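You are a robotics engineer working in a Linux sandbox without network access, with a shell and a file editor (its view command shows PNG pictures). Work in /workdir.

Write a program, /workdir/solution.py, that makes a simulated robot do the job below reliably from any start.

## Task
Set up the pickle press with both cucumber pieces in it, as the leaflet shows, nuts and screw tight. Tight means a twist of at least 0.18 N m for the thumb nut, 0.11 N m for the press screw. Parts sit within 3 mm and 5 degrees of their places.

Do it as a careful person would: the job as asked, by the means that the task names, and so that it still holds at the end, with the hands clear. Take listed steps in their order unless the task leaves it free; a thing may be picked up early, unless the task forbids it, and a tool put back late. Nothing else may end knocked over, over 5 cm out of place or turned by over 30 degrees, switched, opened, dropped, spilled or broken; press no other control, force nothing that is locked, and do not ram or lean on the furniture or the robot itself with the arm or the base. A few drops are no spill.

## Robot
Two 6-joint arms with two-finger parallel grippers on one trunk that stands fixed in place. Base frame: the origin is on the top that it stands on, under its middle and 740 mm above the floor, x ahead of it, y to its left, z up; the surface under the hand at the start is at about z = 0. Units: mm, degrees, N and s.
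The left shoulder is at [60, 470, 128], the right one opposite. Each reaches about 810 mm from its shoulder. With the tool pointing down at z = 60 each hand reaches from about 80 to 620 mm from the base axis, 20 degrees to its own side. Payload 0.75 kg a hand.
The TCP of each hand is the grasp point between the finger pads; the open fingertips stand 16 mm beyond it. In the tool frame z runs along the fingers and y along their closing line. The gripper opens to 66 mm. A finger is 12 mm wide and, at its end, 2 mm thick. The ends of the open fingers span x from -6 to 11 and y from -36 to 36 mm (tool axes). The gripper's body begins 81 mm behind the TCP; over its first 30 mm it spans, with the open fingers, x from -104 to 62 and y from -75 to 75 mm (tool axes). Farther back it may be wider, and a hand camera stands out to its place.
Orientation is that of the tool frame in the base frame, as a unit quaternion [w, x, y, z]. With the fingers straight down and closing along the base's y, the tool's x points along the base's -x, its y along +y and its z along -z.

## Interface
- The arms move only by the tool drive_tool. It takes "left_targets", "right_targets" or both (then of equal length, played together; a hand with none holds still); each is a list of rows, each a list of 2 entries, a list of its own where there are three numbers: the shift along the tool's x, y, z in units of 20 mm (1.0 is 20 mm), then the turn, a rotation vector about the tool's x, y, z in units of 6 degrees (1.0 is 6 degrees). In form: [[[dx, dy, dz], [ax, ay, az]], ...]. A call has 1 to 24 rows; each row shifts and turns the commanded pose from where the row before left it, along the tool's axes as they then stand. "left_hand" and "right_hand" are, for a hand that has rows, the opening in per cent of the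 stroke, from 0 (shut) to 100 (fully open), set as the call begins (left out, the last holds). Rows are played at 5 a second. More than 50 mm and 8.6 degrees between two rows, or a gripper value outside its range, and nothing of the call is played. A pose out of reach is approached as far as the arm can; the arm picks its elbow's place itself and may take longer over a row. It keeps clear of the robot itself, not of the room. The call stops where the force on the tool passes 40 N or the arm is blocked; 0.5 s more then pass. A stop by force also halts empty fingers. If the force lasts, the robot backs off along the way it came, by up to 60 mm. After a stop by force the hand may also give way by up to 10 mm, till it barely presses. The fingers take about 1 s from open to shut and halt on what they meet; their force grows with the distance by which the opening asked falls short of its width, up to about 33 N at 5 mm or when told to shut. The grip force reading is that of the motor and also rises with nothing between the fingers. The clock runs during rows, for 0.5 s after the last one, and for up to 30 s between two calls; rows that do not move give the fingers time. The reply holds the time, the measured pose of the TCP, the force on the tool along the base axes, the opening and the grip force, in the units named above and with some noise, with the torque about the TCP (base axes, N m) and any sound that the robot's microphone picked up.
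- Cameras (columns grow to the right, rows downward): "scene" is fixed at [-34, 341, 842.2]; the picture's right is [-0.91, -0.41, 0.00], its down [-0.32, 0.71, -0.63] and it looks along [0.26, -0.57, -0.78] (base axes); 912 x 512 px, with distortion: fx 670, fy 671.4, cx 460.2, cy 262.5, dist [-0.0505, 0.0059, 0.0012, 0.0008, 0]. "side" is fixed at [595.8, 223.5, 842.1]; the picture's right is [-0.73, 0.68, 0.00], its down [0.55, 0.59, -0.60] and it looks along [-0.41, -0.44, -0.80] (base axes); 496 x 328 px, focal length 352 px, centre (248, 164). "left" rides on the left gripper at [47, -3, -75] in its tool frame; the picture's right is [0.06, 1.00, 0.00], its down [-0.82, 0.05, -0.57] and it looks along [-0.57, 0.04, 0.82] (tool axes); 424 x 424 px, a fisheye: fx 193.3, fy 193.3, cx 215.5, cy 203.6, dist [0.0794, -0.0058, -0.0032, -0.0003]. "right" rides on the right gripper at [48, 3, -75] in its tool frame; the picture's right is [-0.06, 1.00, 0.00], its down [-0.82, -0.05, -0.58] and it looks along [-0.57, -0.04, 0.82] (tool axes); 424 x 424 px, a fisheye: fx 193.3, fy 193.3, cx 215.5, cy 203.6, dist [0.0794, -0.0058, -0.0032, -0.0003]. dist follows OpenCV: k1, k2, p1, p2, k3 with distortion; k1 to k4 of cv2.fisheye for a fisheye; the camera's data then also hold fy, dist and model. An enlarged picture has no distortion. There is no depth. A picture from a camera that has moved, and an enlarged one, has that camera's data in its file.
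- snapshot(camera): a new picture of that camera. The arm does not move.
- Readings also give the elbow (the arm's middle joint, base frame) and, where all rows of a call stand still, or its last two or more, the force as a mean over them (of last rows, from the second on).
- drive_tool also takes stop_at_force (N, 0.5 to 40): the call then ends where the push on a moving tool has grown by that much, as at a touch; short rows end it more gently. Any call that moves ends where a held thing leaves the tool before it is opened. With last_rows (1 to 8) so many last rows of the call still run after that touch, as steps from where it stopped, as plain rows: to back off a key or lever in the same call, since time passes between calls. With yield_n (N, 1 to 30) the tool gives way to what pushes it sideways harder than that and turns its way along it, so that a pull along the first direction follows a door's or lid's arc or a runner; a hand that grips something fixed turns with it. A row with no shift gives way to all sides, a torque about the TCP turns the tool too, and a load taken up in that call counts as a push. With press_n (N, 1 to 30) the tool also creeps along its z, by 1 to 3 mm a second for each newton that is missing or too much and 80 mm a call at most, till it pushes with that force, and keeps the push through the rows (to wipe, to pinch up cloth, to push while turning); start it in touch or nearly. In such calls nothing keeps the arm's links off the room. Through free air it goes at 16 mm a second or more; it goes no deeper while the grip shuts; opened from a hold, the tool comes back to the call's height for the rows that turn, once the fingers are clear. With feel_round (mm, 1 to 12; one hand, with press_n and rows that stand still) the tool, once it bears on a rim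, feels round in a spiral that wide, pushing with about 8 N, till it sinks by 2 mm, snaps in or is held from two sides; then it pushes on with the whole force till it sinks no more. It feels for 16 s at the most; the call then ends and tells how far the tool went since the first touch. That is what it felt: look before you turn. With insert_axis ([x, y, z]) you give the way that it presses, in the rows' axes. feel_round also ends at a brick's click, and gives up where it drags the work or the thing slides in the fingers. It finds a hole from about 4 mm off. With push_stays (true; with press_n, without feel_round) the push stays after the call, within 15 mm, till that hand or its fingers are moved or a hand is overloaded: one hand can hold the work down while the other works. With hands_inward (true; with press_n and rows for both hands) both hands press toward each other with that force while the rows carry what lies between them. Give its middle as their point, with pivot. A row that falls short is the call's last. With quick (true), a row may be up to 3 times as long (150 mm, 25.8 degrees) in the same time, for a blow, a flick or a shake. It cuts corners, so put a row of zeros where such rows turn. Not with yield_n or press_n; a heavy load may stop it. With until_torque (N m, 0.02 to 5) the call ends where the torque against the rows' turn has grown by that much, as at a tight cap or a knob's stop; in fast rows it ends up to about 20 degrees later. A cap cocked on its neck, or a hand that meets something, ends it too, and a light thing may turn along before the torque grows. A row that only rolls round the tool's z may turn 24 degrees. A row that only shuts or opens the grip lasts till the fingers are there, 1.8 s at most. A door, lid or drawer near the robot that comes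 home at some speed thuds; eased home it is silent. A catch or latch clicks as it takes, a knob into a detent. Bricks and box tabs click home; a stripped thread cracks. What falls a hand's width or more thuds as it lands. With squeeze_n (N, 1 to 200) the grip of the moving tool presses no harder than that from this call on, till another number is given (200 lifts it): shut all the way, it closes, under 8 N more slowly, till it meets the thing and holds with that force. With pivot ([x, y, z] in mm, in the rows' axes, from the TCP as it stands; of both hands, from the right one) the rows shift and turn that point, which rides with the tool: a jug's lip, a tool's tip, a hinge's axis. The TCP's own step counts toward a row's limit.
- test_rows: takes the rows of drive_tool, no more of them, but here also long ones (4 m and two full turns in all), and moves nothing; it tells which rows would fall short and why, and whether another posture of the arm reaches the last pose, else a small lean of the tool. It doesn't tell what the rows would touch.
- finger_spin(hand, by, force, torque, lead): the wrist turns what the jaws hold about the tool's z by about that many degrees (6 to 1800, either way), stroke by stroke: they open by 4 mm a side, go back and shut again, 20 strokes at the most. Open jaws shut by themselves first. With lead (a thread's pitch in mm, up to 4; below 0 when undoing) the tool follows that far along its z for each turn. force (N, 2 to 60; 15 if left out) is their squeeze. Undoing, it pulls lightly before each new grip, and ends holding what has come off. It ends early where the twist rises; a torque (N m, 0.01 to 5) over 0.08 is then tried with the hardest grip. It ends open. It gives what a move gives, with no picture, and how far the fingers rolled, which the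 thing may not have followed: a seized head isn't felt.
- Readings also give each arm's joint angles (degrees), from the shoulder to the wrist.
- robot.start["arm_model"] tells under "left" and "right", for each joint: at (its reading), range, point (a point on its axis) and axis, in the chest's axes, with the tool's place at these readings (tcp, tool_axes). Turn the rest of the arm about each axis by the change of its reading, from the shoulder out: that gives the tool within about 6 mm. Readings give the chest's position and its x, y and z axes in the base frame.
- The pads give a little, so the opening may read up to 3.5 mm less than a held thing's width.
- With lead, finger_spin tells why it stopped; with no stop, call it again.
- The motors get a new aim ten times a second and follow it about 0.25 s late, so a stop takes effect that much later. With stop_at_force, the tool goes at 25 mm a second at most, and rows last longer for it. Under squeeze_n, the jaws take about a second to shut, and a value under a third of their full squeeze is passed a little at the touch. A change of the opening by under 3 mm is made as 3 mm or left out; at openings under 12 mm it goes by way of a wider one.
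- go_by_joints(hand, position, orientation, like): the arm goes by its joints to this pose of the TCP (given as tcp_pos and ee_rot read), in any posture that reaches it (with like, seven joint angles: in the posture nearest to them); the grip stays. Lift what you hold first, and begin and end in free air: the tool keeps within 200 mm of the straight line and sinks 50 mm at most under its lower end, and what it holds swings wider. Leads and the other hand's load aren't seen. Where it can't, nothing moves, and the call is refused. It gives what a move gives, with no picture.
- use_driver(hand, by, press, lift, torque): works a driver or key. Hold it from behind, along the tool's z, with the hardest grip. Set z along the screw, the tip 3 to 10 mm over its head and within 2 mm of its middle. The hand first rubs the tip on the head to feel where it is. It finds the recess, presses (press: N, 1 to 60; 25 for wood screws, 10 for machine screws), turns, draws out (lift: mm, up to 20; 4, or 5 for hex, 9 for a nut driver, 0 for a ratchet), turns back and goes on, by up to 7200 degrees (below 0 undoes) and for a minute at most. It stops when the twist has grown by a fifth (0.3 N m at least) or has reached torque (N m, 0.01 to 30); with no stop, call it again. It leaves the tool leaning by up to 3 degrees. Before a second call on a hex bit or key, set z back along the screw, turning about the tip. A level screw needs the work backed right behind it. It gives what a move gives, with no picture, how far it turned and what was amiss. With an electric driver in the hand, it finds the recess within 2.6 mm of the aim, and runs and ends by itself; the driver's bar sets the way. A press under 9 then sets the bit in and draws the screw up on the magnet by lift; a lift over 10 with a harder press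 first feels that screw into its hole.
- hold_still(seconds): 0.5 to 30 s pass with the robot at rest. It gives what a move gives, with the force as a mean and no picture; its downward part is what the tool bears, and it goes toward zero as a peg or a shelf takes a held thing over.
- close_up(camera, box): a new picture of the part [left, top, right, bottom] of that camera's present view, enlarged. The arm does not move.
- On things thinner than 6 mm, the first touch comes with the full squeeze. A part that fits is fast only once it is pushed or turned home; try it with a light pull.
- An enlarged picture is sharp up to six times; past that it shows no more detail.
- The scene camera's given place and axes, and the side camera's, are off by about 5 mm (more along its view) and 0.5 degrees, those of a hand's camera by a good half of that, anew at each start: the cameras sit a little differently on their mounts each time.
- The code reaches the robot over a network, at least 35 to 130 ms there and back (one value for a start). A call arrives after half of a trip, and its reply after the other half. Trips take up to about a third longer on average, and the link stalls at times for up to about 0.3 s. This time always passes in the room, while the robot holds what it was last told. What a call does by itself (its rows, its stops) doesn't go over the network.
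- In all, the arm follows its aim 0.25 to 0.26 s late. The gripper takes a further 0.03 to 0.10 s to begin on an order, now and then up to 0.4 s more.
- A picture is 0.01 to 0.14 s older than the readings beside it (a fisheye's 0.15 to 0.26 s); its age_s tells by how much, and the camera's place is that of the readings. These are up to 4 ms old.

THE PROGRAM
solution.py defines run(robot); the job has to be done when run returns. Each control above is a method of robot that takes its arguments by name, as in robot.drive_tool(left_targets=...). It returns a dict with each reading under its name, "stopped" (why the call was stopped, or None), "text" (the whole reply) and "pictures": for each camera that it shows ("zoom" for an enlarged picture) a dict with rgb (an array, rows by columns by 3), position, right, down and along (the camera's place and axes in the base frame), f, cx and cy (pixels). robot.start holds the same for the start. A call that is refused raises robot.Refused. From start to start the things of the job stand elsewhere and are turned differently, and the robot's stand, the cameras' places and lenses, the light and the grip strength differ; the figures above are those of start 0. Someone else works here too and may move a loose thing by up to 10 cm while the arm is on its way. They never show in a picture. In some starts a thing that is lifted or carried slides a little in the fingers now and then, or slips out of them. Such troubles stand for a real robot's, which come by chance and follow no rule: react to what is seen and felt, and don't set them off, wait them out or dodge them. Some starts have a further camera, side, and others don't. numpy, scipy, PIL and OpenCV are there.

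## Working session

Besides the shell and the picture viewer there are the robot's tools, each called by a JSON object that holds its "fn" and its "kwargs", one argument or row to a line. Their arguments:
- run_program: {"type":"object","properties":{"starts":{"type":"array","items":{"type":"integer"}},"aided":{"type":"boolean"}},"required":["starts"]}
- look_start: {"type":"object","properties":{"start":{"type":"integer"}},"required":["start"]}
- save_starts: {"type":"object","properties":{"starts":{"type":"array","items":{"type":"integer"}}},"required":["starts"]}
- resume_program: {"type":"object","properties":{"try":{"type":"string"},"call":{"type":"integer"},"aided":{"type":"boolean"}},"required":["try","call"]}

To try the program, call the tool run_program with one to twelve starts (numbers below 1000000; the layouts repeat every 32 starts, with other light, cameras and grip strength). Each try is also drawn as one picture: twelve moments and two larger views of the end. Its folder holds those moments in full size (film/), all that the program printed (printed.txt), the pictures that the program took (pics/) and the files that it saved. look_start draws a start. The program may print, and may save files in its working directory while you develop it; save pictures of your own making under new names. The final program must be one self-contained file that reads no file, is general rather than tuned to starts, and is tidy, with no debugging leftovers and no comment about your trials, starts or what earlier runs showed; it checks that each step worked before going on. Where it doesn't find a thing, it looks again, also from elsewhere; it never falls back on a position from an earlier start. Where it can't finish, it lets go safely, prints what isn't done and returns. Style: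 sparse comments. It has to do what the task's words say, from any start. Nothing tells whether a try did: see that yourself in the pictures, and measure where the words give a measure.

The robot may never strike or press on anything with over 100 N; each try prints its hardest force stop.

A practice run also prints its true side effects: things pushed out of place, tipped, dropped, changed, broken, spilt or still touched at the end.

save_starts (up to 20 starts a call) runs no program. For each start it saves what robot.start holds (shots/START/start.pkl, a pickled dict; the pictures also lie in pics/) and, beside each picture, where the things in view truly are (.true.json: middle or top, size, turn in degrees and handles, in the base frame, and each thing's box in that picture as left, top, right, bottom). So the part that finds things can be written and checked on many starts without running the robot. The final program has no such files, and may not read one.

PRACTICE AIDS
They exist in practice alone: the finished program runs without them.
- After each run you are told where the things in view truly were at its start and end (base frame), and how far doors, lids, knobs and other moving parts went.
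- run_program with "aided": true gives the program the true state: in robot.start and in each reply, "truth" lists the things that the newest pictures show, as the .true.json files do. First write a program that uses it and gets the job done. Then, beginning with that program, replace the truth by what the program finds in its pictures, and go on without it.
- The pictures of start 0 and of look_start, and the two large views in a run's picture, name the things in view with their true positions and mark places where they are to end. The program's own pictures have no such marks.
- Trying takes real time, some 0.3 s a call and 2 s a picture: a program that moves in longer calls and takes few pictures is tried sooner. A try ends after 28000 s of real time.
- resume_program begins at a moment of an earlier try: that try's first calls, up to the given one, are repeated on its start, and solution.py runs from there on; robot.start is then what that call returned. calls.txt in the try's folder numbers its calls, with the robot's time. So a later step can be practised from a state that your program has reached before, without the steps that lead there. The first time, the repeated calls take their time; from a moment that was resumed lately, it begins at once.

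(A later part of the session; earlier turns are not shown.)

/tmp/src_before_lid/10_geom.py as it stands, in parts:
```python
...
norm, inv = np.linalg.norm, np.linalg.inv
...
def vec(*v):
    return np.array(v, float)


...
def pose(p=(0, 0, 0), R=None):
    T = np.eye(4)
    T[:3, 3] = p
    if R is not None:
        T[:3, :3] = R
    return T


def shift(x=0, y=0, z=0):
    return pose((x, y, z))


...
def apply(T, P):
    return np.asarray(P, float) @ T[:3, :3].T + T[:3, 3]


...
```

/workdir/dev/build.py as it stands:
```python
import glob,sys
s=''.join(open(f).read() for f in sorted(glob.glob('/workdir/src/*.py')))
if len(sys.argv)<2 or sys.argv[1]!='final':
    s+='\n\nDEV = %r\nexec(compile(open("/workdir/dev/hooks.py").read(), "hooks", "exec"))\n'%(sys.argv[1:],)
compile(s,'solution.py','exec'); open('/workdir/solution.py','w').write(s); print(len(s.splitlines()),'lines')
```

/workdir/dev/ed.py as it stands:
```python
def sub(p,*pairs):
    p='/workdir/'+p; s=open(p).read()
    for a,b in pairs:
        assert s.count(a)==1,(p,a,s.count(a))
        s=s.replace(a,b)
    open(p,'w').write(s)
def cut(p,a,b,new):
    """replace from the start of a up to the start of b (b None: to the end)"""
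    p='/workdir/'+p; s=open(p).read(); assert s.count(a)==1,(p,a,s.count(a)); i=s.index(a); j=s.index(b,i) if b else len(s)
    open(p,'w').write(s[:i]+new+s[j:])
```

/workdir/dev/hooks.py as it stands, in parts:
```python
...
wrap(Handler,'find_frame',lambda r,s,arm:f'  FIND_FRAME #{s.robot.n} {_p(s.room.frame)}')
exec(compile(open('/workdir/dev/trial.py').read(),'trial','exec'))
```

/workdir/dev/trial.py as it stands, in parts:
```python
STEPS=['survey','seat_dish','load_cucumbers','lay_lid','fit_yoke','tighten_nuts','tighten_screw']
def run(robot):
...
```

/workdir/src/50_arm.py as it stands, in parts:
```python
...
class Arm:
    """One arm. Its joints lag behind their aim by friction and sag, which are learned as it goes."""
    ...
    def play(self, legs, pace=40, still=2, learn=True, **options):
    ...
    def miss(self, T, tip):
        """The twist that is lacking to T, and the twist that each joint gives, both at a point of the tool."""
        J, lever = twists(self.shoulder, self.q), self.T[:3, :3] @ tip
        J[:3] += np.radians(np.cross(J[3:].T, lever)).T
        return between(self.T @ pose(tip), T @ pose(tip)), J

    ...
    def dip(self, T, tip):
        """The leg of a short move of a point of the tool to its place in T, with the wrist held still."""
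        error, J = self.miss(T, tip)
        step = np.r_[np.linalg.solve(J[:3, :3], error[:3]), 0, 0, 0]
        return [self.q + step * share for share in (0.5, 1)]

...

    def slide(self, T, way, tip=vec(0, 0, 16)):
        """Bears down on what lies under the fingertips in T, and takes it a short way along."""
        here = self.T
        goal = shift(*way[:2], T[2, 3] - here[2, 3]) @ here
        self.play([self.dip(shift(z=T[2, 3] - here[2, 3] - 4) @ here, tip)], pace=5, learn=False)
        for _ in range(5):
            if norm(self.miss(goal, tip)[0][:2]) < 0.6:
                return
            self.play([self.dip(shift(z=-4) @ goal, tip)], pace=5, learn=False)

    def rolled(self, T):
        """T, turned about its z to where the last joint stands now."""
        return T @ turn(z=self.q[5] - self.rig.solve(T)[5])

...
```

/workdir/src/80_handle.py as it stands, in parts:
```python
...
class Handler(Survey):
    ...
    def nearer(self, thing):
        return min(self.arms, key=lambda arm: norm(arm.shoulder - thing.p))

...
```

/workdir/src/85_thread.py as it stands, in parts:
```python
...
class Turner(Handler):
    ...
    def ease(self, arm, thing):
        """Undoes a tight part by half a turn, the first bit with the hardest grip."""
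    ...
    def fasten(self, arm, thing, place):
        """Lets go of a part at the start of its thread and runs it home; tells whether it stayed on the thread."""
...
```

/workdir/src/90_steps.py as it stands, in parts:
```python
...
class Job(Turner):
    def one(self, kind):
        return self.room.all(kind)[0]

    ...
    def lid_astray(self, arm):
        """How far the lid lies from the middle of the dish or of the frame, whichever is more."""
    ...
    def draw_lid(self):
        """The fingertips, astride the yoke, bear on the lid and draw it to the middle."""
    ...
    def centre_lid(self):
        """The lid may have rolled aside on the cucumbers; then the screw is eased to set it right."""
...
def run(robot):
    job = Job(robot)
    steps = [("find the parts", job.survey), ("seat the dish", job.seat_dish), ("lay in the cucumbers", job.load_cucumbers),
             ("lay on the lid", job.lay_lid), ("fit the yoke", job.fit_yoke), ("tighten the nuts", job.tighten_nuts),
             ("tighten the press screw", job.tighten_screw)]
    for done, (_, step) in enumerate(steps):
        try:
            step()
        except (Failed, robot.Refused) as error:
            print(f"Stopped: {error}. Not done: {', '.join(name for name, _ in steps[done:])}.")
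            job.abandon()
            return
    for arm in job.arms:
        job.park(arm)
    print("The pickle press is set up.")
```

```bash
cd /workdir; grep -vE "refit #.* True (frame|dish|lid)" runs/058*/log.txt | cut -c1-200
```

```text
[ 750.6]   ASTRAY #460 2.03 dish [ 0.28  0.64 22.46] lid [ 0.64  1.68 56.26] yaw -0.4
[ 757.6]   refit #463 True screw [ 377.68 -116.36  136.98] h-20.2 t0.0 s0.72/21
[ 762.0]   refit #466 True screw [ 376.21 -117.48  136.98] h-57.5 t0.0 s0.75/24
[ 763.3]   settle [ 1.84 -1.14 -1.37] -> [-0.54 -0.75 -0.77 -0.27  0.38 -0.12] 1 True
[ 768.3]   refit #472 True screw [ 375.98 -118.3   137.35] h-159.2 t0.0 s0.81/25
[ 769.6]   settle [-1.83 -1.63  2.9 ] -> [ 0.89  1.45  0.11  0.08 -0.04  0.14] 1 True
[ 785.0]   ASTRAY #482 1.99 dish [ 0.28  0.65 22.41] lid [ 0.5   1.73 55.88] yaw -0.4
[ 785.0] == spoil (0, 3.5, 0)
[ 797.7]   settle [-0.19  0.68 -4.46] -> [ 0.08 -0.57 -0.13  0.03  0.04 -0.02] 6 True
[ 797.7]     dip from [ 374.88 -151.5    68.27] to [ 374.88 -151.5    60.14] F [-3.3 -4.2  0.3]
[ 799.0]     dip from [ 374.69 -151.49   63.97] to [ 373.26 -152.07   60.14] F [-1.7 -1.5  5.6]
[ 800.4]     dip from [ 374.31 -151.31   63.36] to [ 373.26 -152.07   60.14] F [ 5.   4.1 14.4]
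[ 801.6]     dip from [ 374.11 -151.41   63.37] to [ 373.26 -152.07   60.14] F [ 4.7  3.8 14. ]
[ 802.7]     dip from [ 374.01 -151.51   63.37] to [ 373.26 -152.07   60.14] F [ 3.7  3.2 14.4]
[ 803.9]     dip from [ 373.92 -151.51   63.35] to [ 373.26 -152.07   60.14] F [ 3.4  2.4 13.9]
[ 805.1]   SLIDE #497 right way [-1.61 -0.57  0.  ] at [ 373.82 -151.6    63.35] F [ 3.4  3.  13.9] lean 0
[ 810.5]   ASTRAY #501 2.59 dish [ 0.48  0.72 22.16] lid [ 0.29  2.47 55.4 ] yaw 0.1
[ 810.5] == mend
[ 817.3]   settle [ 0.45  1.18 -3.78] -> [ 0.12  0.75 -0.29  0.12 -0.27  0.09] 1 True
[ 817.3]     dip from [ 374.47 -161.     67.91] to [ 374.47 -161.     59.62] F [0.1 1.5 1.8]
[ 818.7]     dip from [ 376.07 -159.19   64.17] to [ 376.67 -161.01   59.62] F [-2.9 -3.7  2.6]
[ 820.0]     dip from [ 376.03 -159.08   63.77] to [ 376.67 -161.01   59.62] F [-2.6 -2.1  8.2]
[ 821.2]     dip from [ 376.22 -159.08   63.77] to [ 376.67 -161.01   59.62] F [-2.  -0.7  8.9]
[ 822.4]     dip from [ 376.33 -159.17   63.66] to [ 376.67 -161.01   59.62] F [-1.8 -1.5  9.7]
[ 823.5]     dip from [ 376.44 -159.07   63.67] to [ 376.67 -161.01   59.62] F [-1.9 -0.7  9.6]
[ 824.7]   SLIDE #511 right way [ 2.2  -0.01 -0.  ] at [ 376.44 -159.06   63.66] F [-2.5 -1.6 10.4] lean 0
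[ 830.2]   ASTRAY #515 2.05 dish [ 0.4   0.72 22.13] lid [ 1.02  1.68 55.42] yaw -0.4
[ 830.2] == mend
[ 837.0]   settle [ 2.61  2.75 -4.46] -> [-0.23  0.47  0.09 -0.18  0.13  0.17] 1 True
[ 837.0]     dip from [ 375.08 -152.01   67.45] to [ 375.08 -152.01   59.54] F [ 0.6 -0.1  2. ]
[ 838.4]     dip from [ 376.88 -149.85   64.39] to [ 376.41 -152.78   59.54] F [-5.2 -4.9  2.5]
[ 839.7]     dip from [ 376.86 -149.72   64.19] to [ 376.41 -152.78   59.54] F [-0.6  2.4  7.2]
[ 841.1]     dip from [ 376.84 -149.93   64.  ] to [ 376.41 -152.78   59.54] F [0.  1.9 9.2]
[ 842.4]     dip from [ 376.84 -150.03   63.9 ] to [ 376.41 -152.78   59.54] F [ 0.7  2.7 10.4]
[ 843.8]     dip from [ 376.94 -150.13   63.9 ] to [ 376.41 -152.78   59.54] F [ 0.2  2.2 11.8]
[ 845.1]   SLIDE #525 right way [ 1.33 -0.77 -0.  ] at [ 376.94 -150.23   63.9 ] F [ 0.1  1.9 12.2] lean 0
[ 850.7]   ASTRAY #529 1.46 dish [ 0.33  0.68 22.19] lid [ 0.61  1.28 55.41] yaw -0.4
[ 850.7] == spoil (0, -3.5, 0)
[ 859.9]   settle [ 0.17 -1.38 -5.49] -> [ 0.07 -0.09 -0.4   0.19  0.02 -0.09] 3 True
[ 859.9]     dip from [ 375.66 -151.71   67.88] to [ 375.66 -151.71   59.47] F [-2.7 -4.   1.7]
[ 861.2]     dip from [ 377.73 -150.07   64.19] to [ 380.5  -152.37   59.47] F [-4.5 -4.7  2.8]
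[ 862.6]     dip from [ 381.02 -148.92   64.18] to [ 380.5  -152.37   59.47] F [-6.4 -4.3  5.4]
[ 863.9]     dip from [ 380.27 -149.04   63.28] to [ 380.5  -152.37   59.47] F [ 1.8  4.7 15.1]
[ 865.1]     dip from [ 380.32 -149.27   63.29] to [ 380.5  -152.37   59.47] F [ 2.   4.9 15.6]
[ 866.2]     dip from [ 380.31 -149.35   63.28] to [ 380.5  -152.37   59.47] F [ 2.6  5.3 15.3]
[ 867.4]   SLIDE #541 right way [ 4.84 -0.66  0.  ] at [ 380.41 -149.55   63.28] F [ 0.4  3.1 14.6] lean 0
[ 873.0]   ASTRAY #545 2.21 dish [ 0.36  0.29 22.19] lid [ 1.52 -1.66 55.2 ] yaw -0.5
[ 873.0] == mend
[ 885.6]   settle [-1.79 -1.09 -4.7 ] -> [ 0.31  0.12  0.05  0.58 -0.37 -0.04] 6 True
[ 885.6]     dip from [ 378.08 -158.91   67.43] to [ 378.08 -158.91   59.48] F [1.1 0.8 1.4]
[ 886.9]     dip from [ 379.67 -157.79   64.17] to [ 376.31 -160.09   59.48] F [-3.6 -4.3  2. ]
[ 888.3]     dip from [ 378.94 -157.82   63.7 ] to [ 376.31 -160.09   59.48] F [1.4 1.  7.1]
[ 889.6]     dip from [ 378.39 -158.04   63.62] to [ 376.31 -160.09   59.48] F [2.9 1.4 8.5]
[ 890.8]     dip from [ 378.39 -158.14   63.62] to [ 376.31 -160.09   59.48] F [3.2 0.9 9.2]
[ 892.0]     dip from [ 378.29 -158.13   63.62] to [ 376.31 -160.09   59.48] F [1.9 1.  9.6]
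[ 893.1]   SLIDE #560 right way [-1.77 -1.18 -0.  ] at [ 378.3  -158.22   63.62] F [ 1.7  1.4 10.2] lean 0
[ 898.5]   ASTRAY #564 1.50 dish [ 0.31  0.45 22.25] lid [ 1.44 -0.58 55.22] yaw 0.0
[ 898.5] == spoil (3, 0, 0)
[ 911.0]   settle [ 0.48  0.67 -4.95] -> [-1.36 -1.83 -1.02 -0.11  0.1   0.06] 6 False
[ 911.0]     dip from [ 378.72 -149.32   68.15] to [ 378.72 -149.32   59.14] F [-0.5 -0.5  1.2]
[ 912.4]     dip from [ 379.03 -148.95   63.73] to [ 378.21 -147.7    59.14] F [-4.6 -5.8  5.8]
[ 913.8]     dip from [ 379.77 -148.04   63.82] to [ 378.21 -147.7    59.14] F [-2.5 -4.2  5.8]
[ 915.1]     dip from [ 379.58 -147.94   63.32] to [ 378.21 -147.7    59.14] F [ 3.   2.6 14.7]
[ 916.3]     dip from [ 379.29 -147.91   63.32] to [ 378.21 -147.7    59.14] F [ 4.6  4.1 15.6]
[ 917.5]     dip from [ 379.08 -147.92   63.41] to [ 378.21 -147.7    59.14] F [ 2.8  2.1 14.6]
[ 918.8]   SLIDE #579 right way [-0.51  1.62  0.  ] at [ 379.18 -148.07   64.03] F [-0.6 -3.2  6.7] lean 0
[ 924.2]   ASTRAY #583 3.23 dish [ 0.44  0.39 22.24] lid [ 2.99 -1.22 55.01] yaw 0.1
[ 924.2] == mend
[ 930.9]   settle [ 0.76  0.44 -3.36] -> [ 0.06  0.35 -0.18  0.35 -0.37  0.11] 1 True
[ 930.9]     dip from [ 378.28 -150.06   67.43] to [ 378.28 -150.06   59.25] F [0.7 0.1 2. ]
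[ 932.5]     dip from [ 382.36 -147.47   64.02] to [ 376.85 -152.73   59.25] F [-3.9 -3.6  3.3]
[ 934.3]     dip from [ 377.63 -151.29   64.28] to [ 376.85 -152.73   59.25] F [5.2 5.5 4.1]
[ 936.0]     dip from [ 377.96 -151.66   63.76] to [ 376.85 -152.73   59.25] F [ 0.8  1.8 11.2]
[ 937.2]     dip from [ 378.13 -151.77   63.47] to [ 376.85 -152.73   59.25] F [ 1.   1.2 11.5]
[ 938.5]     dip from [ 378.03 -151.77   63.47] to [ 376.85 -152.73   59.25] F [ 1.5  0.8 12. ]
[ 939.7]   SLIDE #593 right way [-1.43 -2.67 -0.  ] at [ 378.03 -151.77   63.47] F [ 1.   0.9 12.9] lean 0
[ 945.3]   ASTRAY #597 1.99 dish [ 0.78  0.23 22.2 ] lid [-0.62  1.55 55.11] yaw -0.2
[ 945.3] == mend
[ 952.1]   settle [ 0.91  2.   -3.35] -> [-0.53 -0.2  -0.7  -0.29  0.27  0.02] 1 True
[ 952.1]     dip from [ 375.95 -153.15   67.82] to [ 375.95 -153.15   59.12] F [0.  0.1 2.3]
[ 953.5]     dip from [ 375.38 -152.93   63.89] to [ 377.44 -152.08   59.12] F [-2.7 -4.3  7.4]
[ 954.8]     dip from [ 376.35 -152.62   63.7 ] to [ 377.44 -152.08   59.12] F [-6.  -4.8  8.7]
[ 956.0]     dip from [ 376.55 -152.42   63.7 ] to [ 377.44 -152.08   59.12] F [-4.3 -4.7  9.2]
[ 957.1]     dip from [ 376.65 -152.22   63.69] to [ 377.44 -152.08   59.12] F [-3.9 -4.   8.9]
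[ 958.3]     dip from [ 376.66 -151.92   63.51] to [ 377.44 -152.08   59.12] F [-2.9 -3.9  8.8]
[ 959.5]   SLIDE #607 right way [ 1.49  1.07 -0.  ] at [ 376.86 -151.83   63.5 ] F [-4.  -3.3  9. ] lean 0
[ 964.8]   ASTRAY #611 0.82 dish [ 0.95 -0.01 22.31] lid [ 0.26  0.34 55.23] yaw -0.3
[ 964.8] == spoil (-2, 3, 0)
[ 973.9]   settle [-0.04 -1.27 -6.17] -> [-0.31 -0.15 -0.67 -0.13 -0.08  0.1 ] 3 True
[ 973.9]     dip from [ 376.76 -152.16   68.16] to [ 376.76 -152.16   59.49] F [-3.4 -2.1 -0.2]
[ 975.3]     dip from [ 377.9  -151.52   64.02] to [ 374.16 -154.33   59.49] F [-4.8 -5.6  3.9]
[ 976.7]     dip from [ 377.38 -151.68   63.53] to [ 374.16 -154.33   59.49] F [ 3.8  4.5 13.1]
[ 978.0]     dip from [ 377.3  -151.87   63.51] to [ 374.16 -154.33   59.49] F [ 1.8  1.2 12.4]
[ 979.4]     dip from [ 377.26 -151.87   63.48] to [ 374.16 -154.33   59.49] F [ 2.1  0.8 11.7]
[ 980.8]     dip from [ 377.28 -151.95   63.47] to [ 374.16 -154.33   59.49] F [ 2.2  2.2 12.5]
[ 982.1]   SLIDE #623 right way [-2.6  -2.17  0.  ] at [ 377.31 -151.93   63.47] F [ 1.1 -0.5 11.7] lean 0
[ 987.7]   ASTRAY #627 0.91 dish [ 0.69 -0.04 22.36] lid [-0.08  0.37 55.33] yaw -0.3
[ 992.5]   refit #632 True screw [ 379.53 -114.98  133.75] h-161.2 t0.9 s0.85/34
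[ 992.5]   check #632 [ 0.72  1.74 -6.19  0.29 -0.87 -0.03]
[1000.4]   refit #635 True screw [ 376.58 -117.3   134.02] h81.3 t0.0 s0.86/24
[1004.7]   refit #638 True screw [ 374.92 -118.44  134.25] h42.1 t0.0 s0.48/15
[1007.1]   settle [2.67 2.25 2.68] -> [-0.09  0.62  2.39  0.04  0.08 -0.08] 2 True
[1013.4] STOPPED drive_tool stopped in row 16 (right hand): the torque grew by the amount asked; the commanded pose is now the measured one
[1013.4]   stroke True [ 377.92 -117.06  142.27] q5 23 M -0.23 w 40.3 F [1.  1.7 5.8]
[1016.5]   settle [-0.27  0.78  4.4 ] -> [-1.42 -0.47 -3.26 -0.18  0.47 -0.04] 1 True
[1017.9]   refit #648 True screw [ 376.76 -116.25  132.8 ] h-148.4 t0.0 s0.53/16
[1020.3]   settle [-1.81  1.66 -4.82] -> [-0.23  0.21  0.82  0.47 -0.15 -0.03] 2 True
[1027.2]   TIGHTEN #658 True q5 8 M 0.59 lag 2.33 w 40.3
[1031.4]   refit #663 True screw [ 377.37 -117.13  131.82] h50.0 t0.1 s0.80/45
[1031.4]   check #663 [ 0.43  1.   -0.32 -0.    0.   -0.  ]
[1034.1]   ASTRAY #666 0.87 dish [ 0.57 -0.05 22.32] lid [-0.23  0.34 55.3 ] yaw -0.3
[1037.5] wall 207
```

```bash
cd /workdir; PYTHONPATH=dev python3 - <<'E'
from ed import *
cut('src/50_arm.py','    def slide(self','    def rolled(self','''    def slide(self, T, way, tip=vec(0, 0, 16)):
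        """Bears down on what lies under the fingertips in T, and takes it a short way along."""
        T, lead = shift(z=T[2, 3] - self.T[2, 3]) @ self.T, vec(0, 0, -4)
        for _ in range(6):
            self.play([self.dip(pose(lead) @ T, tip)], pace=5, learn=False)
            lacking = self.miss(pose(way) @ T, tip)[0][:2]
            if norm(lacking) < 0.5:
                return
            lead[:2] += 0.7 * lacking

''')
sub('src/90_steps.py',('''             ("tighten the press screw", job.tighten_screw)]''','''             ("tighten the press screw", job.tighten_screw), ("centre the lid", job.centre_lid)]'''))
sub('dev/trial.py',("'tighten_screw']","'tighten_screw','centre_lid']"))
E
cat > dev/x.py <<'E'
# pushes the lid aside, tightens, then lets the program set it right
screw, lid, frame = job.one("screw"), job.one("lid"), job.room.frame
arm = job.nearer(screw)
job.lid_astray(arm)
job.ease(arm, screw)
slide = Arm.slide
way = [(0, 4.5, 0), (0, -4.5, 0), (3, 3, 0), (-3, -3, 0)][robot.n % 4]
job.lid_astray(arm)
log("== spoil", way)
w = apply(frame.T, way) - lid.p; w[2] = 0
Arm.slide = lambda s, T, _: slide(s, T, w)
job.draw_lid()
Arm.slide = slide
job.fasten(arm, screw, inv(frame.T) @ screw.T)
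log("== mend")
job.centre_lid()
E
grep -H "checkpoint tighten_screw" runs/053_*/log.txt; for r in runs/053_*; do echo $r $(grep "refit.* True frame" $r/log.txt | tail -1 | cut -c1-80); done
```

```text
runs/053_start100020/log.txt:[1029.5] == checkpoint tighten_screw call 619
runs/053_start100029/log.txt:[ 744.4] == checkpoint tighten_screw call 464
runs/053_start200021/log.txt:[ 801.8] == checkpoint tighten_screw call 479
runs/053_start200030/log.txt:[ 750.3] == checkpoint tighten_screw call 457
runs/053_start300022/log.txt:[ 809.1] == checkpoint tighten_screw call 483
runs/053_start300031/log.txt:[ 797.1] == checkpoint tighten_screw call 469
runs/053_start400023/log.txt:[ 835.9] == checkpoint tighten_screw call 487
runs/053_start500024/log.txt:[ 813.9] == checkpoint tighten_screw call 479
runs/053_start600025/log.txt:[ 756.7] == checkpoint tighten_screw call 429
runs/053_start700026/log.txt:[ 923.2] == checkpoint tighten_screw call 576
runs/053_start800027/log.txt:[ 823.6] == checkpoint tighten_screw call 502
runs/053_start900028/log.txt:[ 738.6] == checkpoint tighten_screw call 421
runs/053_start100020 [1028.3] refit #618 True frame [409.22 -65.13 0.27] h79.4 t0.1 s0.84/136
runs/053_start100029 [ 743.2] refit #463 True frame [ 381.83 -121.34 -0.89] h88.7 t0.3 s0.93/139
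runs/053_start200021 [ 800.4] refit #478 True frame [350.34 -58.11 -0.05] h89.7 t0.2 s0.99/155
runs/053_start200030 [ 749.1] refit #456 True frame [ 373. -116.81 0.16] h85.6 t0.2 s0.98/153
runs/053_start300022 [ 807.6] refit #482 True frame [398.41 -73.87 0.42] h90.4 t0.4 s1.00/152
runs/053_start300031 [ 795.7] refit #468 True frame [ 397.56 -115.86 0.78] h91.0 t0.4 s0.85/136
runs/053_start400023 [ 834.8] refit #486 True frame [ 389.4 -118.73 0.13] h90.1 t0.4 s0.99/156
runs/053_start500024 [ 812.3] refit #478 True frame [ 391.13 -123.61 -0.03] h92.5 t0.3 s0.88/135
runs/053_start600025 [ 755.3] refit #428 True frame [347.5 -64.87 0.19] h90.7 t0.1 s0.99/159
runs/053_start700026 [ 921.9] refit #575 True frame [ 383.47 -117.43 -0.28] h89.4 t0.1 s0.83/127
runs/053_start800027 [ 822.4] refit #501 True frame [ 339.04 -113.35 0.41] h89.3 t0.3 s0.99/157
runs/053_start900028 [ 737.4] refit #420 True frame [346.24 -68.33 -0.07] h90.1 t0.1 s0.99/151
```

```bash
cd /workdir; { echo 'for name in STEPS[:7] * (len(DEV) == 1):'; echo '    getattr(job, name)(); checkpoint(job, name)'; cat dev/x.py; } > /tmp/x.py; cp /tmp/x.py dev/x.py; python3 dev/build.py x
```

```text
2031 lines
```

{"fn": "run_program", "kwargs": {
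  "starts": [148,149,150,151,152,153,154,155,156,157,158,159]
}}

```text
start 148: the program ran to its end; ended at 1137 s after 733 calls; force stops 0; side effects: none; picture: runs/059_start148/film.png
truly, at the start (base frame, mm): enamel dish middle [437.0, 248.0, 25.0], turned -13.0 degrees; cucumber piece middle [187.0, 299.0, 15.0], turned 11.0 degrees; cucumber piece middle [119.0, 61.0, 15.0], turned -92.0 degrees; drop lid middle [422.0, -343.0, 15.0], turned -3.0 degrees; yoke bar middle [277.0, -32.0, 8.0], turned -82.0 degrees; thumb nut middle [198.0, -341.0, 8.0], turned -155.0 degrees; thumb nut middle [151.0, -251.0, 8.0], turned 76.0 degrees; press screw middle [148.0, -46.0, 21.0], turned 166.0 degrees; press frame middle [395.0, -70.0, 62.0], turned -90.0 degrees; screw stand middle [300.0, -248.0, 11.0], turned -90.0 degrees; bamboo board middle [252.0, 168.0, 5.0], turned -52.0 degrees; leaflet middle [602.0, -59.0, 133.0], turned -89.0 degrees; new cartridge middle [335.0, 350.0, 38.0], turned 90.0 degrees
truly, at the end (base frame, mm): enamel dish middle [414.0, -50.0, 47.0], turned -91.0 degrees; cucumber piece middle [435.0, -47.0, 41.0], turned -91.0 degrees; cucumber piece middle [389.0, -47.0, 41.0], turned -91.0 degrees; drop lid middle [412.0, -49.0, 71.0], turned 89.0 degrees; yoke bar middle [413.0, -49.0, 100.0], turned -91.0 degrees; thumb nut middle [411.0, -140.0, 116.0], turned -157.0 degrees; thumb nut middle [414.0, 40.0, 116.0], turned 49.0 degrees; press screw middle [413.0, -49.0, 117.0], turned -66.0 degrees; lock knob middle [355.0, 520.0, 159.0], turned -90.0 degrees; filter housing middle [355.0, 520.0, 87.0], turned 90.0 degrees; new cartridge middle [335.0, 350.0, 38.0], turned 90.0 degrees; stained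 cartridge middle [355.0, 520.0, 70.0], turned 90.0 degrees; screw stand middle [300.0, -248.0, 11.0], turned -90.0 degrees; bamboo board middle [252.0, 168.0, 5.0], turned -52.0 degrees; leaflet middle [614.0, 550.0, 133.0], turned -90.0 degrees; steel tray middle [335.0, 710.0, 14.0], turned -90.0 degrees

start 149: the program ran to its end; ended at 922 s after 577 calls; force stops 0; side effects: none; picture: runs/059_start149/film.png
truly, at the start (base frame, mm): enamel dish middle [352.0, 137.0, 25.0], turned -89.0 degrees; cucumber piece middle [74.0, 211.0, 15.0], turned -80.0 degrees; cucumber piece middle [256.0, 180.0, 21.0], turned 88.0 degrees; drop lid middle [317.0, -396.0, 15.0], turned 78.0 degrees; yoke bar middle [135.0, -47.0, 8.0], turned 87.0 degrees; thumb nut middle [94.0, -290.0, 8.0], turned -1.0 degrees; thumb nut middle [231.0, -405.0, 8.0], turned 73.0 degrees; press screw middle [111.0, -203.0, 21.0], turned 172.0 degrees; screw stand middle [250.0, -248.0, 11.0], turned -90.0 degrees; press frame middle [345.0, -70.0, 62.0], turned -90.0 degrees; bamboo board middle [226.0, 144.0, 5.0], turned -89.0 degrees; leaflet middle [548.0, -14.0, 133.0], turned -84.0 degrees; new cartridge middle [285.0, 350.0, 38.0], turned 90.0 degrees; lock knob middle [305.0, 520.0, 159.0], turned -90.0 degrees
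truly, at the end (base frame, mm): enamel dish middle [345.0, -71.0, 47.0], turned -92.0 degrees; cucumber piece middle [366.0, -72.0, 41.0], turned -93.0 degrees; cucumber piece middle [321.0, -67.0, 41.0], turned -92.0 degrees; drop lid middle [342.0, -71.0, 71.0], turned 88.0 degrees; yoke bar middle [346.0, -73.0, 100.0], turned 88.0 degrees; thumb nut middle [349.0, 18.0, 116.0], turned 45.0 degrees; thumb nut middle [342.0, -162.0, 116.0], turned 59.0 degrees; press screw middle [346.0, -73.0, 117.0], turned -168.0 degrees; lock knob middle [305.0, 520.0, 159.0], turned -90.0 degrees; filter housing middle [305.0, 520.0, 87.0], turned 90.0 degrees; stained cartridge middle [305.0, 520.0, 70.0], turned 90.0 degrees; screw stand middle [250.0, -248.0, 11.0], turned -90.0 degrees; leaflet middle [563.0, 550.0, 133.0], turned -90.0 degrees; bamboo board middle [226.0, 144.0, 5.0], turned -89.0 degrees; press frame middle [346.0, -72.0, 62.0], turned -92.0 degrees; steel tray middle [285.0, 710.0, 14.0], turned -90.0 degrees

start 150: the program ran to its end; ended at 971 s after 618 calls; force stops 0; side effects: none; picture: runs/059_start150/film.png
truly, at the start (base frame, mm): enamel dish middle [416.0, 164.0, 25.0], turned 85.0 degrees; cucumber piece middle [144.0, 121.0, 15.0], turned -66.0 degrees; cucumber piece middle [243.0, -49.0, 15.0], turned -50.0 degrees; drop lid middle [282.0, -460.0, 15.0], turned 91.0 degrees; yoke bar middle [246.0, -317.0, 8.0], turned 180.0 degrees; thumb nut middle [447.0, -326.0, 8.0], turned -62.0 degrees; thumb nut middle [190.0, -244.0, 8.0], turned -156.0 degrees; press screw middle [403.0, -243.0, 21.0], turned 73.0 degrees; lock knob middle [355.0, 520.0, 159.0], turned -90.0 degrees; filter housing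 middle [355.0, 520.0, 87.0], turned 90.0 degrees; stained cartridge middle [355.0, 520.0, 70.0], turned 90.0 degrees; new cartridge middle [335.0, 350.0, 38.0], turned 90.0 degrees; screw stand middle [300.0, -248.0, 11.0], turned -90.0 degrees; leaflet middle [614.0, 550.0, 133.0], turned -90.0 degrees; leaflet middle [592.0, -160.0, 133.0], turned -91.0 degrees; press frame middle [395.0, -70.0, 62.0], turned -90.0 degrees
truly, at the end (base frame, mm): enamel dish middle [394.0, -69.0, 47.0], turned 89.0 degrees; cucumber piece middle [371.0, -72.0, 41.0], turned -92.0 degrees; cucumber piece middle [418.0, -68.0, 41.0], turned -91.0 degrees; drop lid middle [393.0, -69.0, 71.0], turned 89.0 degrees; yoke bar middle [395.0, -69.0, 100.0], turned -90.0 degrees; thumb nut middle [395.0, 21.0, 116.0], turned -99.0 degrees; thumb nut middle [394.0, -159.0, 116.0], turned 180.0 degrees; press screw middle [395.0, -69.0, 117.0], turned 178.0 degrees; lock knob middle [355.0, 520.0, 159.0], turned -90.0 degrees; filter housing middle [355.0, 520.0, 87.0], turned 90.0 degrees; new cartridge middle [335.0, 350.0, 38.0], turned 90.0 degrees; stained cartridge middle [355.0, 520.0, 70.0], turned 90.0 degrees; screw stand middle [300.0, -248.0, 11.0], turned -90.0 degrees; bamboo board middle [275.0, 145.0, 5.0], turned -90.0 degrees; leaflet middle [614.0, 550.0, 133.0], turned -90.0 degrees; leaflet middle [592.0, -160.0, 133.0], turned -91.0 degrees

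start 151: the program ran to its end; ended at 958 s after 591 calls; force stops 0; side effects: none; picture: runs/059_start151/film.png
truly, at the start (base frame, mm): enamel dish middle [471.0, 177.0, 25.0], turned -86.0 degrees; cucumber piece middle [176.0, -42.0, 15.0], turned 144.0 degrees; cucumber piece middle [405.0, 171.0, 15.0], turned -80.0 degrees; drop lid middle [480.0, -443.0, 15.0], turned 155.0 degrees; yoke bar middle [272.0, -141.0, 8.0], turned -88.0 degrees; thumb nut middle [129.0, -353.0, 8.0], turned -141.0 degrees; thumb nut middle [147.0, -116.0, 8.0], turned 163.0 degrees; press screw middle [387.0, -305.0, 21.0], turned 171.0 degrees; bamboo board middle [320.0, 137.0, 5.0], turned -82.0 degrees; new cartridge middle [335.0, 300.0, 38.0], turned 90.0 degrees; press frame middle [395.0, -120.0, 62.0], turned -90.0 degrees; screw stand middle [300.0, -298.0, 11.0], turned -90.0 degrees; lock knob middle [355.0, 470.0, 159.0], turned -90.0 degrees; leaflet middle [614.0, -120.0, 133.0], turned -90.0 degrees; sealing collar middle [355.0, 470.0, 116.0], turned -90.0 degrees; filter housing middle [355.0, 470.0, 87.0], turned 90.0 degrees
truly, at the end (base frame, mm): enamel dish middle [384.0, -120.0, 47.0], turned -90.0 degrees; cucumber piece middle [408.0, -119.0, 41.0], turned 90.0 degrees; cucumber piece middle [360.0, -117.0, 41.0], turned -90.0 degrees; drop lid middle [386.0, -121.0, 71.0], turned -90.0 degrees; yoke bar middle [385.0, -119.0, 100.0], turned -90.0 degrees; thumb nut middle [384.0, -30.0, 116.0], turned 165.0 degrees; thumb nut middle [385.0, -210.0, 116.0], turned 91.0 degrees; press screw middle [385.0, -119.0, 117.0], turned -119.0 degrees; lock knob middle [355.0, 470.0, 159.0], turned -90.0 degrees; filter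 housing middle [355.0, 470.0, 87.0], turned 90.0 degrees; stained cartridge middle [355.0, 470.0, 70.0], turned 90.0 degrees; new cartridge middle [335.0, 300.0, 38.0], turned 90.0 degrees; screw stand middle [300.0, -298.0, 11.0], turned -90.0 degrees; bamboo board middle [320.0, 137.0, 5.0], turned -82.0 degrees; leaflet middle [614.0, 500.0, 133.0], turned -90.0 degrees; press frame middle [385.0, -120.0, 62.0], turned -90.0 degrees

start 152: the program ran to its end; ended at 957 s after 626 calls; force stops 0; side effects: none; picture: runs/059_start152/film.png
truly, at the start (base frame, mm): enamel dish middle [470.0, 185.0, 25.0], turned 2.0 degrees; cucumber piece middle [154.0, 39.0, 15.0], turned 114.0 degrees; cucumber piece middle [443.0, 50.0, 15.0], turned -28.0 degrees; drop lid middle [433.0, -372.0, 15.0], turned 123.0 degrees; yoke bar middle [272.0, -104.0, 8.0], turned -91.0 degrees; thumb nut middle [143.0, -237.0, 8.0], turned -111.0 degrees; thumb nut middle [218.0, -379.0, 8.0], turned -35.0 degrees; press screw middle [146.0, -113.0, 21.0], turned -1.0 degrees; press frame middle [395.0, -120.0, 62.0], turned -90.0 degrees; bamboo board middle [275.0, 95.0, 5.0], turned -90.0 degrees; screw stand middle [300.0, -298.0, 11.0], turned -90.0 degrees; leaflet middle [614.0, -120.0, 133.0], turned -90.0 degrees; new cartridge middle [335.0, 300.0, 38.0], turned 90.0 degrees; lock knob middle [355.0, 470.0, 159.0], turned -90.0 degrees; sealing collar middle [355.0, 470.0, 116.0], turned -90.0 degrees; filter housing middle [355.0, 470.0, 87.0], turned 90.0 degrees
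truly, at the end (base frame, mm): enamel dish middle [382.0, -126.0, 47.0], turned -85.0 degrees; cucumber piece middle [358.0, -126.0, 41.0], turned 95.0 degrees; cucumber piece middle [405.0, -118.0, 41.0], turned -84.0 degrees; drop lid middle [382.0, -126.0, 71.0], turned 95.0 degrees; yoke bar middle [382.0, -126.0, 100.0], turned -85.0 degrees; thumb nut middle [390.0, -216.0, 116.0], turned -174.0 degrees; thumb nut middle [374.0, -37.0, 116.0], turned -71.0 degrees; press screw middle [382.0, -126.0, 117.0], turned -55.0 degrees; lock knob middle [355.0, 470.0, 159.0], turned -90.0 degrees; filter housing middle [355.0, 470.0, 87.0], turned 90.0 degrees; stained cartridge middle [355.0, 470.0, 70.0], turned 90.0 degrees; new cartridge middle [335.0, 300.0, 38.0], turned 90.0 degrees; screw stand middle [300.0, -298.0, 11.0], turned -90.0 degrees; press frame middle [382.0, -127.0, 62.0], turned -85.0 degrees; leaflet middle [614.0, 500.0, 133.0], turned -90.0 degrees; steel tray middle [335.0, 660.0, 14.0], turned -90.0 degrees

start 153: the program ran to its end; ended at 972 s after 633 calls; force stops 0; side effects: none; picture: runs/059_start153/film.png
truly, at the start (base frame, mm): enamel dish middle [354.0, 156.0, 25.0], turned 80.0 degrees; cucumber piece middle [108.0, 209.0, 15.0], turned -46.0 degrees; cucumber piece middle [223.0, 80.0, 21.0], turned -87.0 degrees; drop lid middle [374.0, -272.0, 15.0], turned -65.0 degrees; yoke bar middle [140.0, -90.0, 8.0], turned 55.0 degrees; thumb nut middle [100.0, -242.0, 8.0], turned 68.0 degrees; thumb nut middle [349.0, -390.0, 8.0], turned 30.0 degrees; press screw middle [168.0, -323.0, 21.0], turned -66.0 degrees; press frame middle [345.0, -70.0, 62.0], turned -90.0 degrees; bamboo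 board middle [192.0, 78.0, 5.0], turned -87.0 degrees; screw stand middle [250.0, -248.0, 11.0], turned -90.0 degrees; leaflet middle [571.0, -91.0, 133.0], turned -90.0 degrees; new cartridge middle [285.0, 350.0, 38.0], turned 90.0 degrees
truly, at the end (base frame, mm): enamel dish middle [348.0, -64.0, 47.0], turned 88.0 degrees; cucumber piece middle [372.0, -61.0, 41.0], turned -92.0 degrees; cucumber piece middle [324.0, -61.0, 41.0], turned -92.0 degrees; drop lid middle [347.0, -65.0, 71.0], turned -93.0 degrees; yoke bar middle [348.0, -64.0, 100.0], turned 88.0 degrees; thumb nut middle [351.0, 26.0, 116.0], turned -29.0 degrees; thumb nut middle [346.0, -154.0, 116.0], turned 58.0 degrees; press screw middle [348.0, -64.0, 117.0], turned -155.0 degrees; lock knob middle [305.0, 520.0, 159.0], turned -90.0 degrees; filter housing middle [305.0, 520.0, 87.0], turned 90.0 degrees; new cartridge middle [285.0, 350.0, 38.0], turned 90.0 degrees; stained cartridge middle [305.0, 520.0, 70.0], turned 90.0 degrees; screw stand middle [250.0, -248.0, 11.0], turned -90.0 degrees; leaflet middle [563.0, 550.0, 133.0], turned -90.0 degrees; steel tray middle [285.0, 710.0, 14.0], turned -90.0 degrees; press frame middle [348.0, -64.0, 62.0], turned -92.0 degrees

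start 154: the program ran to its end; ended at 989 s after 613 calls; force stops 0; side effects: none; picture: runs/059_start154/film.png
truly, at the start (base frame, mm): enamel dish middle [425.0, 135.0, 25.0], turned -141.0 degrees; cucumber piece middle [196.0, 208.0, 15.0], turned 148.0 degrees; cucumber piece middle [171.0, -54.0, 21.0], turned -114.0 degrees; drop lid middle [178.0, -331.0, 15.0], turned 5.0 degrees; yoke bar middle [282.0, -125.0, 8.0], turned 94.0 degrees; thumb nut middle [171.0, -187.0, 8.0], turned 167.0 degrees; thumb nut middle [371.0, -364.0, 8.0], turned 142.0 degrees; press screw middle [389.0, -482.0, 21.0], turned 105.0 degrees; press frame middle [395.0, -120.0, 62.0], turned -90.0 degrees; screw stand middle [300.0, -298.0, 11.0], turned -90.0 degrees; bamboo board middle [156.0, -14.0, 5.0], turned -114.0 degrees; new cartridge middle [335.0, 300.0, 38.0], turned 90.0 degrees; leaflet middle [614.0, -120.0, 133.0], turned -90.0 degrees; lock knob middle [355.0, 470.0, 159.0], turned -90.0 degrees; sealing collar middle [355.0, 470.0, 116.0], turned -90.0 degrees
truly, at the end (base frame, mm): enamel dish middle [391.0, -119.0, 47.0], turned 88.0 degrees; cucumber piece middle [366.0, -121.0, 41.0], turned -91.0 degrees; cucumber piece middle [415.0, -122.0, 41.0], turned -92.0 degrees; drop lid middle [390.0, -120.0, 71.0], turned 88.0 degrees; yoke bar middle [392.0, -119.0, 100.0], turned 88.0 degrees; thumb nut middle [389.0, -209.0, 116.0], turned 110.0 degrees; thumb nut middle [394.0, -29.0, 116.0], turned 87.0 degrees; press screw middle [392.0, -119.0, 117.0], turned -56.0 degrees; lock knob middle [355.0, 470.0, 159.0], turned -90.0 degrees; filter housing middle [355.0, 470.0, 87.0], turned 90.0 degrees; stained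 cartridge middle [355.0, 470.0, 70.0], turned 90.0 degrees; new cartridge middle [335.0, 300.0, 38.0], turned 90.0 degrees; screw stand middle [300.0, -298.0, 11.0], turned -90.0 degrees; leaflet middle [614.0, 500.0, 133.0], turned -90.0 degrees; steel tray middle [335.0, 660.0, 14.0], turned -90.0 degrees; press frame middle [392.0, -119.0, 62.0], turned -92.0 degrees

start 155: the program ran to its end; ended at 976 s after 641 calls; force stops 0; side effects: none; picture: runs/059_start155/film.png
truly, at the start (base frame, mm): enamel dish middle [356.0, 135.0, 25.0], turned 78.0 degrees; cucumber piece middle [193.0, 54.0, 21.0], turned 92.0 degrees; cucumber piece middle [139.0, 109.0, 15.0], turned 75.0 degrees; drop lid middle [417.0, -415.0, 15.0], turned 131.0 degrees; yoke bar middle [202.0, -126.0, 8.0], turned -87.0 degrees; thumb nut middle [105.0, -328.0, 8.0], turned 104.0 degrees; thumb nut middle [133.0, -222.0, 8.0], turned 110.0 degrees; press screw middle [120.0, -3.0, 21.0], turned -19.0 degrees; bamboo board middle [225.0, 95.0, 5.0], turned -90.0 degrees; screw stand middle [250.0, -298.0, 11.0], turned -90.0 degrees; press frame middle [345.0, -120.0, 62.0], turned -90.0 degrees; leaflet middle [560.0, -99.0, 133.0], turned -93.0 degrees; new cartridge middle [285.0, 300.0, 38.0], turned 90.0 degrees; lock knob middle [305.0, 470.0, 159.0], turned -90.0 degrees; filter housing middle [305.0, 470.0, 87.0], turned 90.0 degrees; stained cartridge middle [305.0, 470.0, 70.0], turned 90.0 degrees
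truly, at the end (base frame, mm): enamel dish middle [340.0, -122.0, 47.0], turned 91.0 degrees; cucumber piece middle [316.0, -123.0, 41.0], turned 92.0 degrees; cucumber piece middle [359.0, -122.0, 41.0], turned 92.0 degrees; drop lid middle [339.0, -122.0, 71.0], turned -89.0 degrees; yoke bar middle [340.0, -121.0, 100.0], turned -89.0 degrees; thumb nut middle [343.0, -212.0, 116.0], turned 50.0 degrees; thumb nut middle [338.0, -32.0, 116.0], turned 76.0 degrees; press screw middle [340.0, -121.0, 117.0], turned -164.0 degrees; lock knob middle [305.0, 470.0, 159.0], turned -90.0 degrees; filter housing middle [305.0, 470.0, 87.0], turned 90.0 degrees; stained cartridge middle [305.0, 470.0, 70.0], turned 90.0 degrees; new cartridge middle [285.0, 300.0, 38.0], turned 90.0 degrees; screw stand middle [250.0, -298.0, 11.0], turned -90.0 degrees; leaflet middle [564.0, 500.0, 133.0], turned -90.0 degrees; press frame middle [341.0, -122.0, 62.0], turned -89.0 degrees; bamboo board middle [225.0, 95.0, 5.0], turned -90.0 degrees

start 156: the program ran to its end; ended at 993 s after 630 calls; force stops 0; side effects: none; picture: runs/059_start156/film.png
truly, at the start (base frame, mm): enamel dish middle [371.0, 115.0, 25.0], turned -1.0 degrees; cucumber piece middle [94.0, 202.0, 15.0], turned 37.0 degrees; cucumber piece middle [321.0, 231.0, 15.0], turned 151.0 degrees; drop lid middle [39.0, -233.0, 15.0], turned -7.0 degrees; yoke bar middle [117.0, -29.0, 8.0], turned -97.0 degrees; thumb nut middle [456.0, -357.0, 8.0], turned -65.0 degrees; thumb nut middle [187.0, -110.0, 8.0], turned 108.0 degrees; press screw middle [355.0, -264.0, 21.0], turned -41.0 degrees; press frame middle [345.0, -70.0, 62.0], turned -90.0 degrees; screw stand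 middle [250.0, -248.0, 11.0], turned -90.0 degrees; leaflet middle [568.0, -72.0, 133.0], turned -91.0 degrees; new cartridge middle [285.0, 350.0, 38.0], turned 90.0 degrees; bamboo board middle [225.0, 145.0, 5.0], turned -90.0 degrees; lock knob middle [305.0, 520.0, 159.0], turned -90.0 degrees; filter housing middle [305.0, 520.0, 87.0], turned 90.0 degrees; stained cartridge middle [305.0, 520.0, 70.0], turned 90.0 degrees
truly, at the end (base frame, mm): enamel dish middle [344.0, -69.0, 47.0], turned 90.0 degrees; cucumber piece middle [321.0, -67.0, 41.0], turned -90.0 degrees; cucumber piece middle [368.0, -67.0, 41.0], turned 89.0 degrees; drop lid middle [345.0, -69.0, 71.0], turned -90.0 degrees; yoke bar middle [344.0, -69.0, 100.0], turned -90.0 degrees; thumb nut middle [345.0, 20.0, 116.0], turned -90.0 degrees; thumb nut middle [344.0, -160.0, 116.0], turned 23.0 degrees; press screw middle [344.0, -69.0, 117.0], turned -151.0 degrees; lock knob middle [305.0, 520.0, 159.0], turned -90.0 degrees; filter housing middle [305.0, 520.0, 87.0], turned 90.0 degrees; stained cartridge middle [305.0, 520.0, 70.0], turned 90.0 degrees; new cartridge middle [285.0, 350.0, 38.0], turned 90.0 degrees; screw stand middle [250.0, -248.0, 11.0], turned -90.0 degrees; leaflet middle [563.0, 550.0, 133.0], turned -90.0 degrees; bamboo board middle [225.0, 145.0, 5.0], turned -90.0 degrees; press frame middle [345.0, -70.0, 62.0], turned -90.0 degrees

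start 157: the program ran to its end; ended at 967 s after 612 calls; force stops 0; side effects: none; picture: runs/059_start157/film.png
truly, at the start (base frame, mm): enamel dish middle [425.0, 71.0, 25.0], turned 172.0 degrees; cucumber piece middle [277.0, 60.0, 21.0], turned 87.0 degrees; cucumber piece middle [149.0, 128.0, 15.0], turned -14.0 degrees; drop lid middle [441.0, -316.0, 15.0], turned -71.0 degrees; yoke bar middle [221.0, -89.0, 8.0], turned -91.0 degrees; thumb nut middle [185.0, -306.0, 8.0], turned -162.0 degrees; thumb nut middle [245.0, -486.0, 8.0], turned -89.0 degrees; press screw middle [365.0, -453.0, 21.0], turned -79.0 degrees; bamboo board middle [276.0, 102.0, 5.0], turned -88.0 degrees; press frame middle [395.0, -120.0, 62.0], turned -90.0 degrees; screw stand middle [300.0, -298.0, 11.0], turned -90.0 degrees; new cartridge middle [335.0, 300.0, 38.0], turned 90.0 degrees; leaflet middle [614.0, -120.0, 133.0], turned -90.0 degrees
truly, at the end (base frame, mm): enamel dish middle [385.0, -116.0, 47.0], turned -90.0 degrees; cucumber piece middle [362.0, -119.0, 41.0], turned 89.0 degrees; cucumber piece middle [397.0, -117.0, 41.0], turned -90.0 degrees; drop lid middle [383.0, -117.0, 71.0], turned -90.0 degrees; yoke bar middle [386.0, -116.0, 100.0], turned -90.0 degrees; thumb nut middle [385.0, -27.0, 116.0], turned 113.0 degrees; thumb nut middle [386.0, -207.0, 116.0], turned -77.0 degrees; press screw middle [386.0, -116.0, 117.0], turned -162.0 degrees; lock knob middle [355.0, 470.0, 159.0], turned -90.0 degrees; filter housing middle [355.0, 470.0, 87.0], turned 90.0 degrees; stained cartridge middle [355.0, 470.0, 70.0], turned 90.0 degrees; new cartridge middle [335.0, 300.0, 38.0], turned 90.0 degrees; screw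 stand middle [300.0, -298.0, 11.0], turned -90.0 degrees; leaflet middle [614.0, 500.0, 133.0], turned -90.0 degrees; steel tray middle [335.0, 660.0, 14.0], turned -90.0 degrees; press frame middle [385.0, -117.0, 62.0], turned -90.0 degrees

start 158: the program ran to its end; ended at 978 s after 644 calls; force stops 0; side effects: none; picture: runs/059_start158/film.png
truly, at the start (base frame, mm): enamel dish middle [423.0, 137.0, 25.0], turned -84.0 degrees; cucumber piece middle [157.0, 26.0, 15.0], turned -131.0 degrees; cucumber piece middle [120.0, 166.0, 15.0], turned -14.0 degrees; drop lid middle [516.0, -350.0, 15.0], turned -101.0 degrees; yoke bar middle [168.0, -110.0, 8.0], turned -162.0 degrees; thumb nut middle [265.0, -496.0, 8.0], turned -72.0 degrees; thumb nut middle [274.0, -391.0, 8.0], turned 52.0 degrees; press screw middle [390.0, -410.0, 21.0], turned -74.0 degrees; bamboo board middle [275.0, 95.0, 5.0], turned -90.0 degrees; screw stand middle [300.0, -298.0, 11.0], turned -90.0 degrees; press frame middle [395.0, -120.0, 62.0], turned -90.0 degrees; new cartridge middle [335.0, 300.0, 38.0], turned 90.0 degrees; leaflet middle [595.0, -43.0, 133.0], turned -92.0 degrees; lock knob middle [355.0, 470.0, 159.0], turned -90.0 degrees; sealing collar middle [355.0, 470.0, 116.0], turned -90.0 degrees; filter housing middle [355.0, 470.0, 87.0], turned 90.0 degrees
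truly, at the end (base frame, mm): enamel dish middle [382.0, -123.0, 47.0], turned -87.0 degrees; cucumber piece middle [357.0, -120.0, 41.0], turned -87.0 degrees; cucumber piece middle [406.0, -118.0, 41.0], turned -87.0 degrees; drop lid middle [381.0, -123.0, 71.0], turned -87.0 degrees; yoke bar middle [383.0, -123.0, 100.0], turned -88.0 degrees; thumb nut middle [386.0, -212.0, 116.0], turned -39.0 degrees; thumb nut middle [378.0, -32.0, 116.0], turned 69.0 degrees; press screw middle [383.0, -123.0, 117.0], turned -60.0 degrees; lock knob middle [355.0, 470.0, 159.0], turned -90.0 degrees; filter housing middle [355.0, 470.0, 87.0], turned 90.0 degrees; stained cartridge middle [355.0, 470.0, 70.0], turned 90.0 degrees; new cartridge middle [335.0, 300.0, 38.0], turned 90.0 degrees; screw stand middle [300.0, -298.0, 11.0], turned -90.0 degrees; press frame middle [382.0, -122.0, 62.0], turned -87.0 degrees; leaflet middle [614.0, 500.0, 133.0], turned -90.0 degrees; steel tray middle [335.0, 660.0, 14.0], turned -90.0 degrees

start 159: the program ran to its end; ended at 814 s after 518 calls; force stops 0; side effects: none; picture: runs/059_start159/film.png
truly, at the start (base frame, mm): enamel dish middle [444.0, 149.0, 25.0], turned -85.0 degrees; cucumber piece middle [264.0, 93.0, 21.0], turned -91.0 degrees; cucumber piece middle [219.0, -137.0, 15.0], turned 112.0 degrees; drop lid middle [154.0, -318.0, 15.0], turned -79.0 degrees; yoke bar middle [97.0, -35.0, 8.0], turned -89.0 degrees; thumb nut middle [314.0, -408.0, 8.0], turned -14.0 degrees; thumb nut middle [381.0, -525.0, 8.0], turned 115.0 degrees; press screw middle [433.0, -416.0, 21.0], turned -39.0 degrees; lock knob middle [355.0, 470.0, 159.0], turned -90.0 degrees; filter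 housing middle [355.0, 470.0, 87.0], turned 90.0 degrees; stained cartridge middle [355.0, 470.0, 70.0], turned 90.0 degrees; screw stand middle [300.0, -298.0, 11.0], turned -90.0 degrees; leaflet middle [614.0, 500.0, 133.0], turned -90.0 degrees; new cartridge middle [335.0, 300.0, 38.0], turned 90.0 degrees; steel tray middle [335.0, 660.0, 14.0], turned -90.0 degrees; press frame middle [395.0, -120.0, 62.0], turned -90.0 degrees
truly, at the end (base frame, mm): enamel dish middle [385.0, -120.0, 47.0], turned -86.0 degrees; cucumber piece middle [363.0, -121.0, 41.0], turned -86.0 degrees; cucumber piece middle [409.0, -116.0, 41.0], turned 94.0 degrees; drop lid middle [388.0, -119.0, 71.0], turned -86.0 degrees; yoke bar middle [385.0, -121.0, 100.0], turned -86.0 degrees; thumb nut middle [390.0, -210.0, 116.0], turned -58.0 degrees; thumb nut middle [379.0, -31.0, 116.0], turned 161.0 degrees; press screw middle [385.0, -121.0, 117.0], turned -177.0 degrees; lock knob middle [355.0, 470.0, 159.0], turned -90.0 degrees; sealing collar middle [355.0, 470.0, 116.0], turned -90.0 degrees; press frame middle [385.0, -121.0, 62.0], turned -86.0 degrees; filter housing middle [355.0, 470.0, 87.0], turned 90.0 degrees; leaflet middle [583.0, -162.0, 133.0], turned -90.0 degrees; stained cartridge middle [355.0, 470.0, 70.0], turned 90.0 degrees; new cartridge middle [335.0, 300.0, 38.0], turned 90.0 degrees; bamboo board middle [295.0, 92.0, 5.0], turned -91.0 degrees
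```

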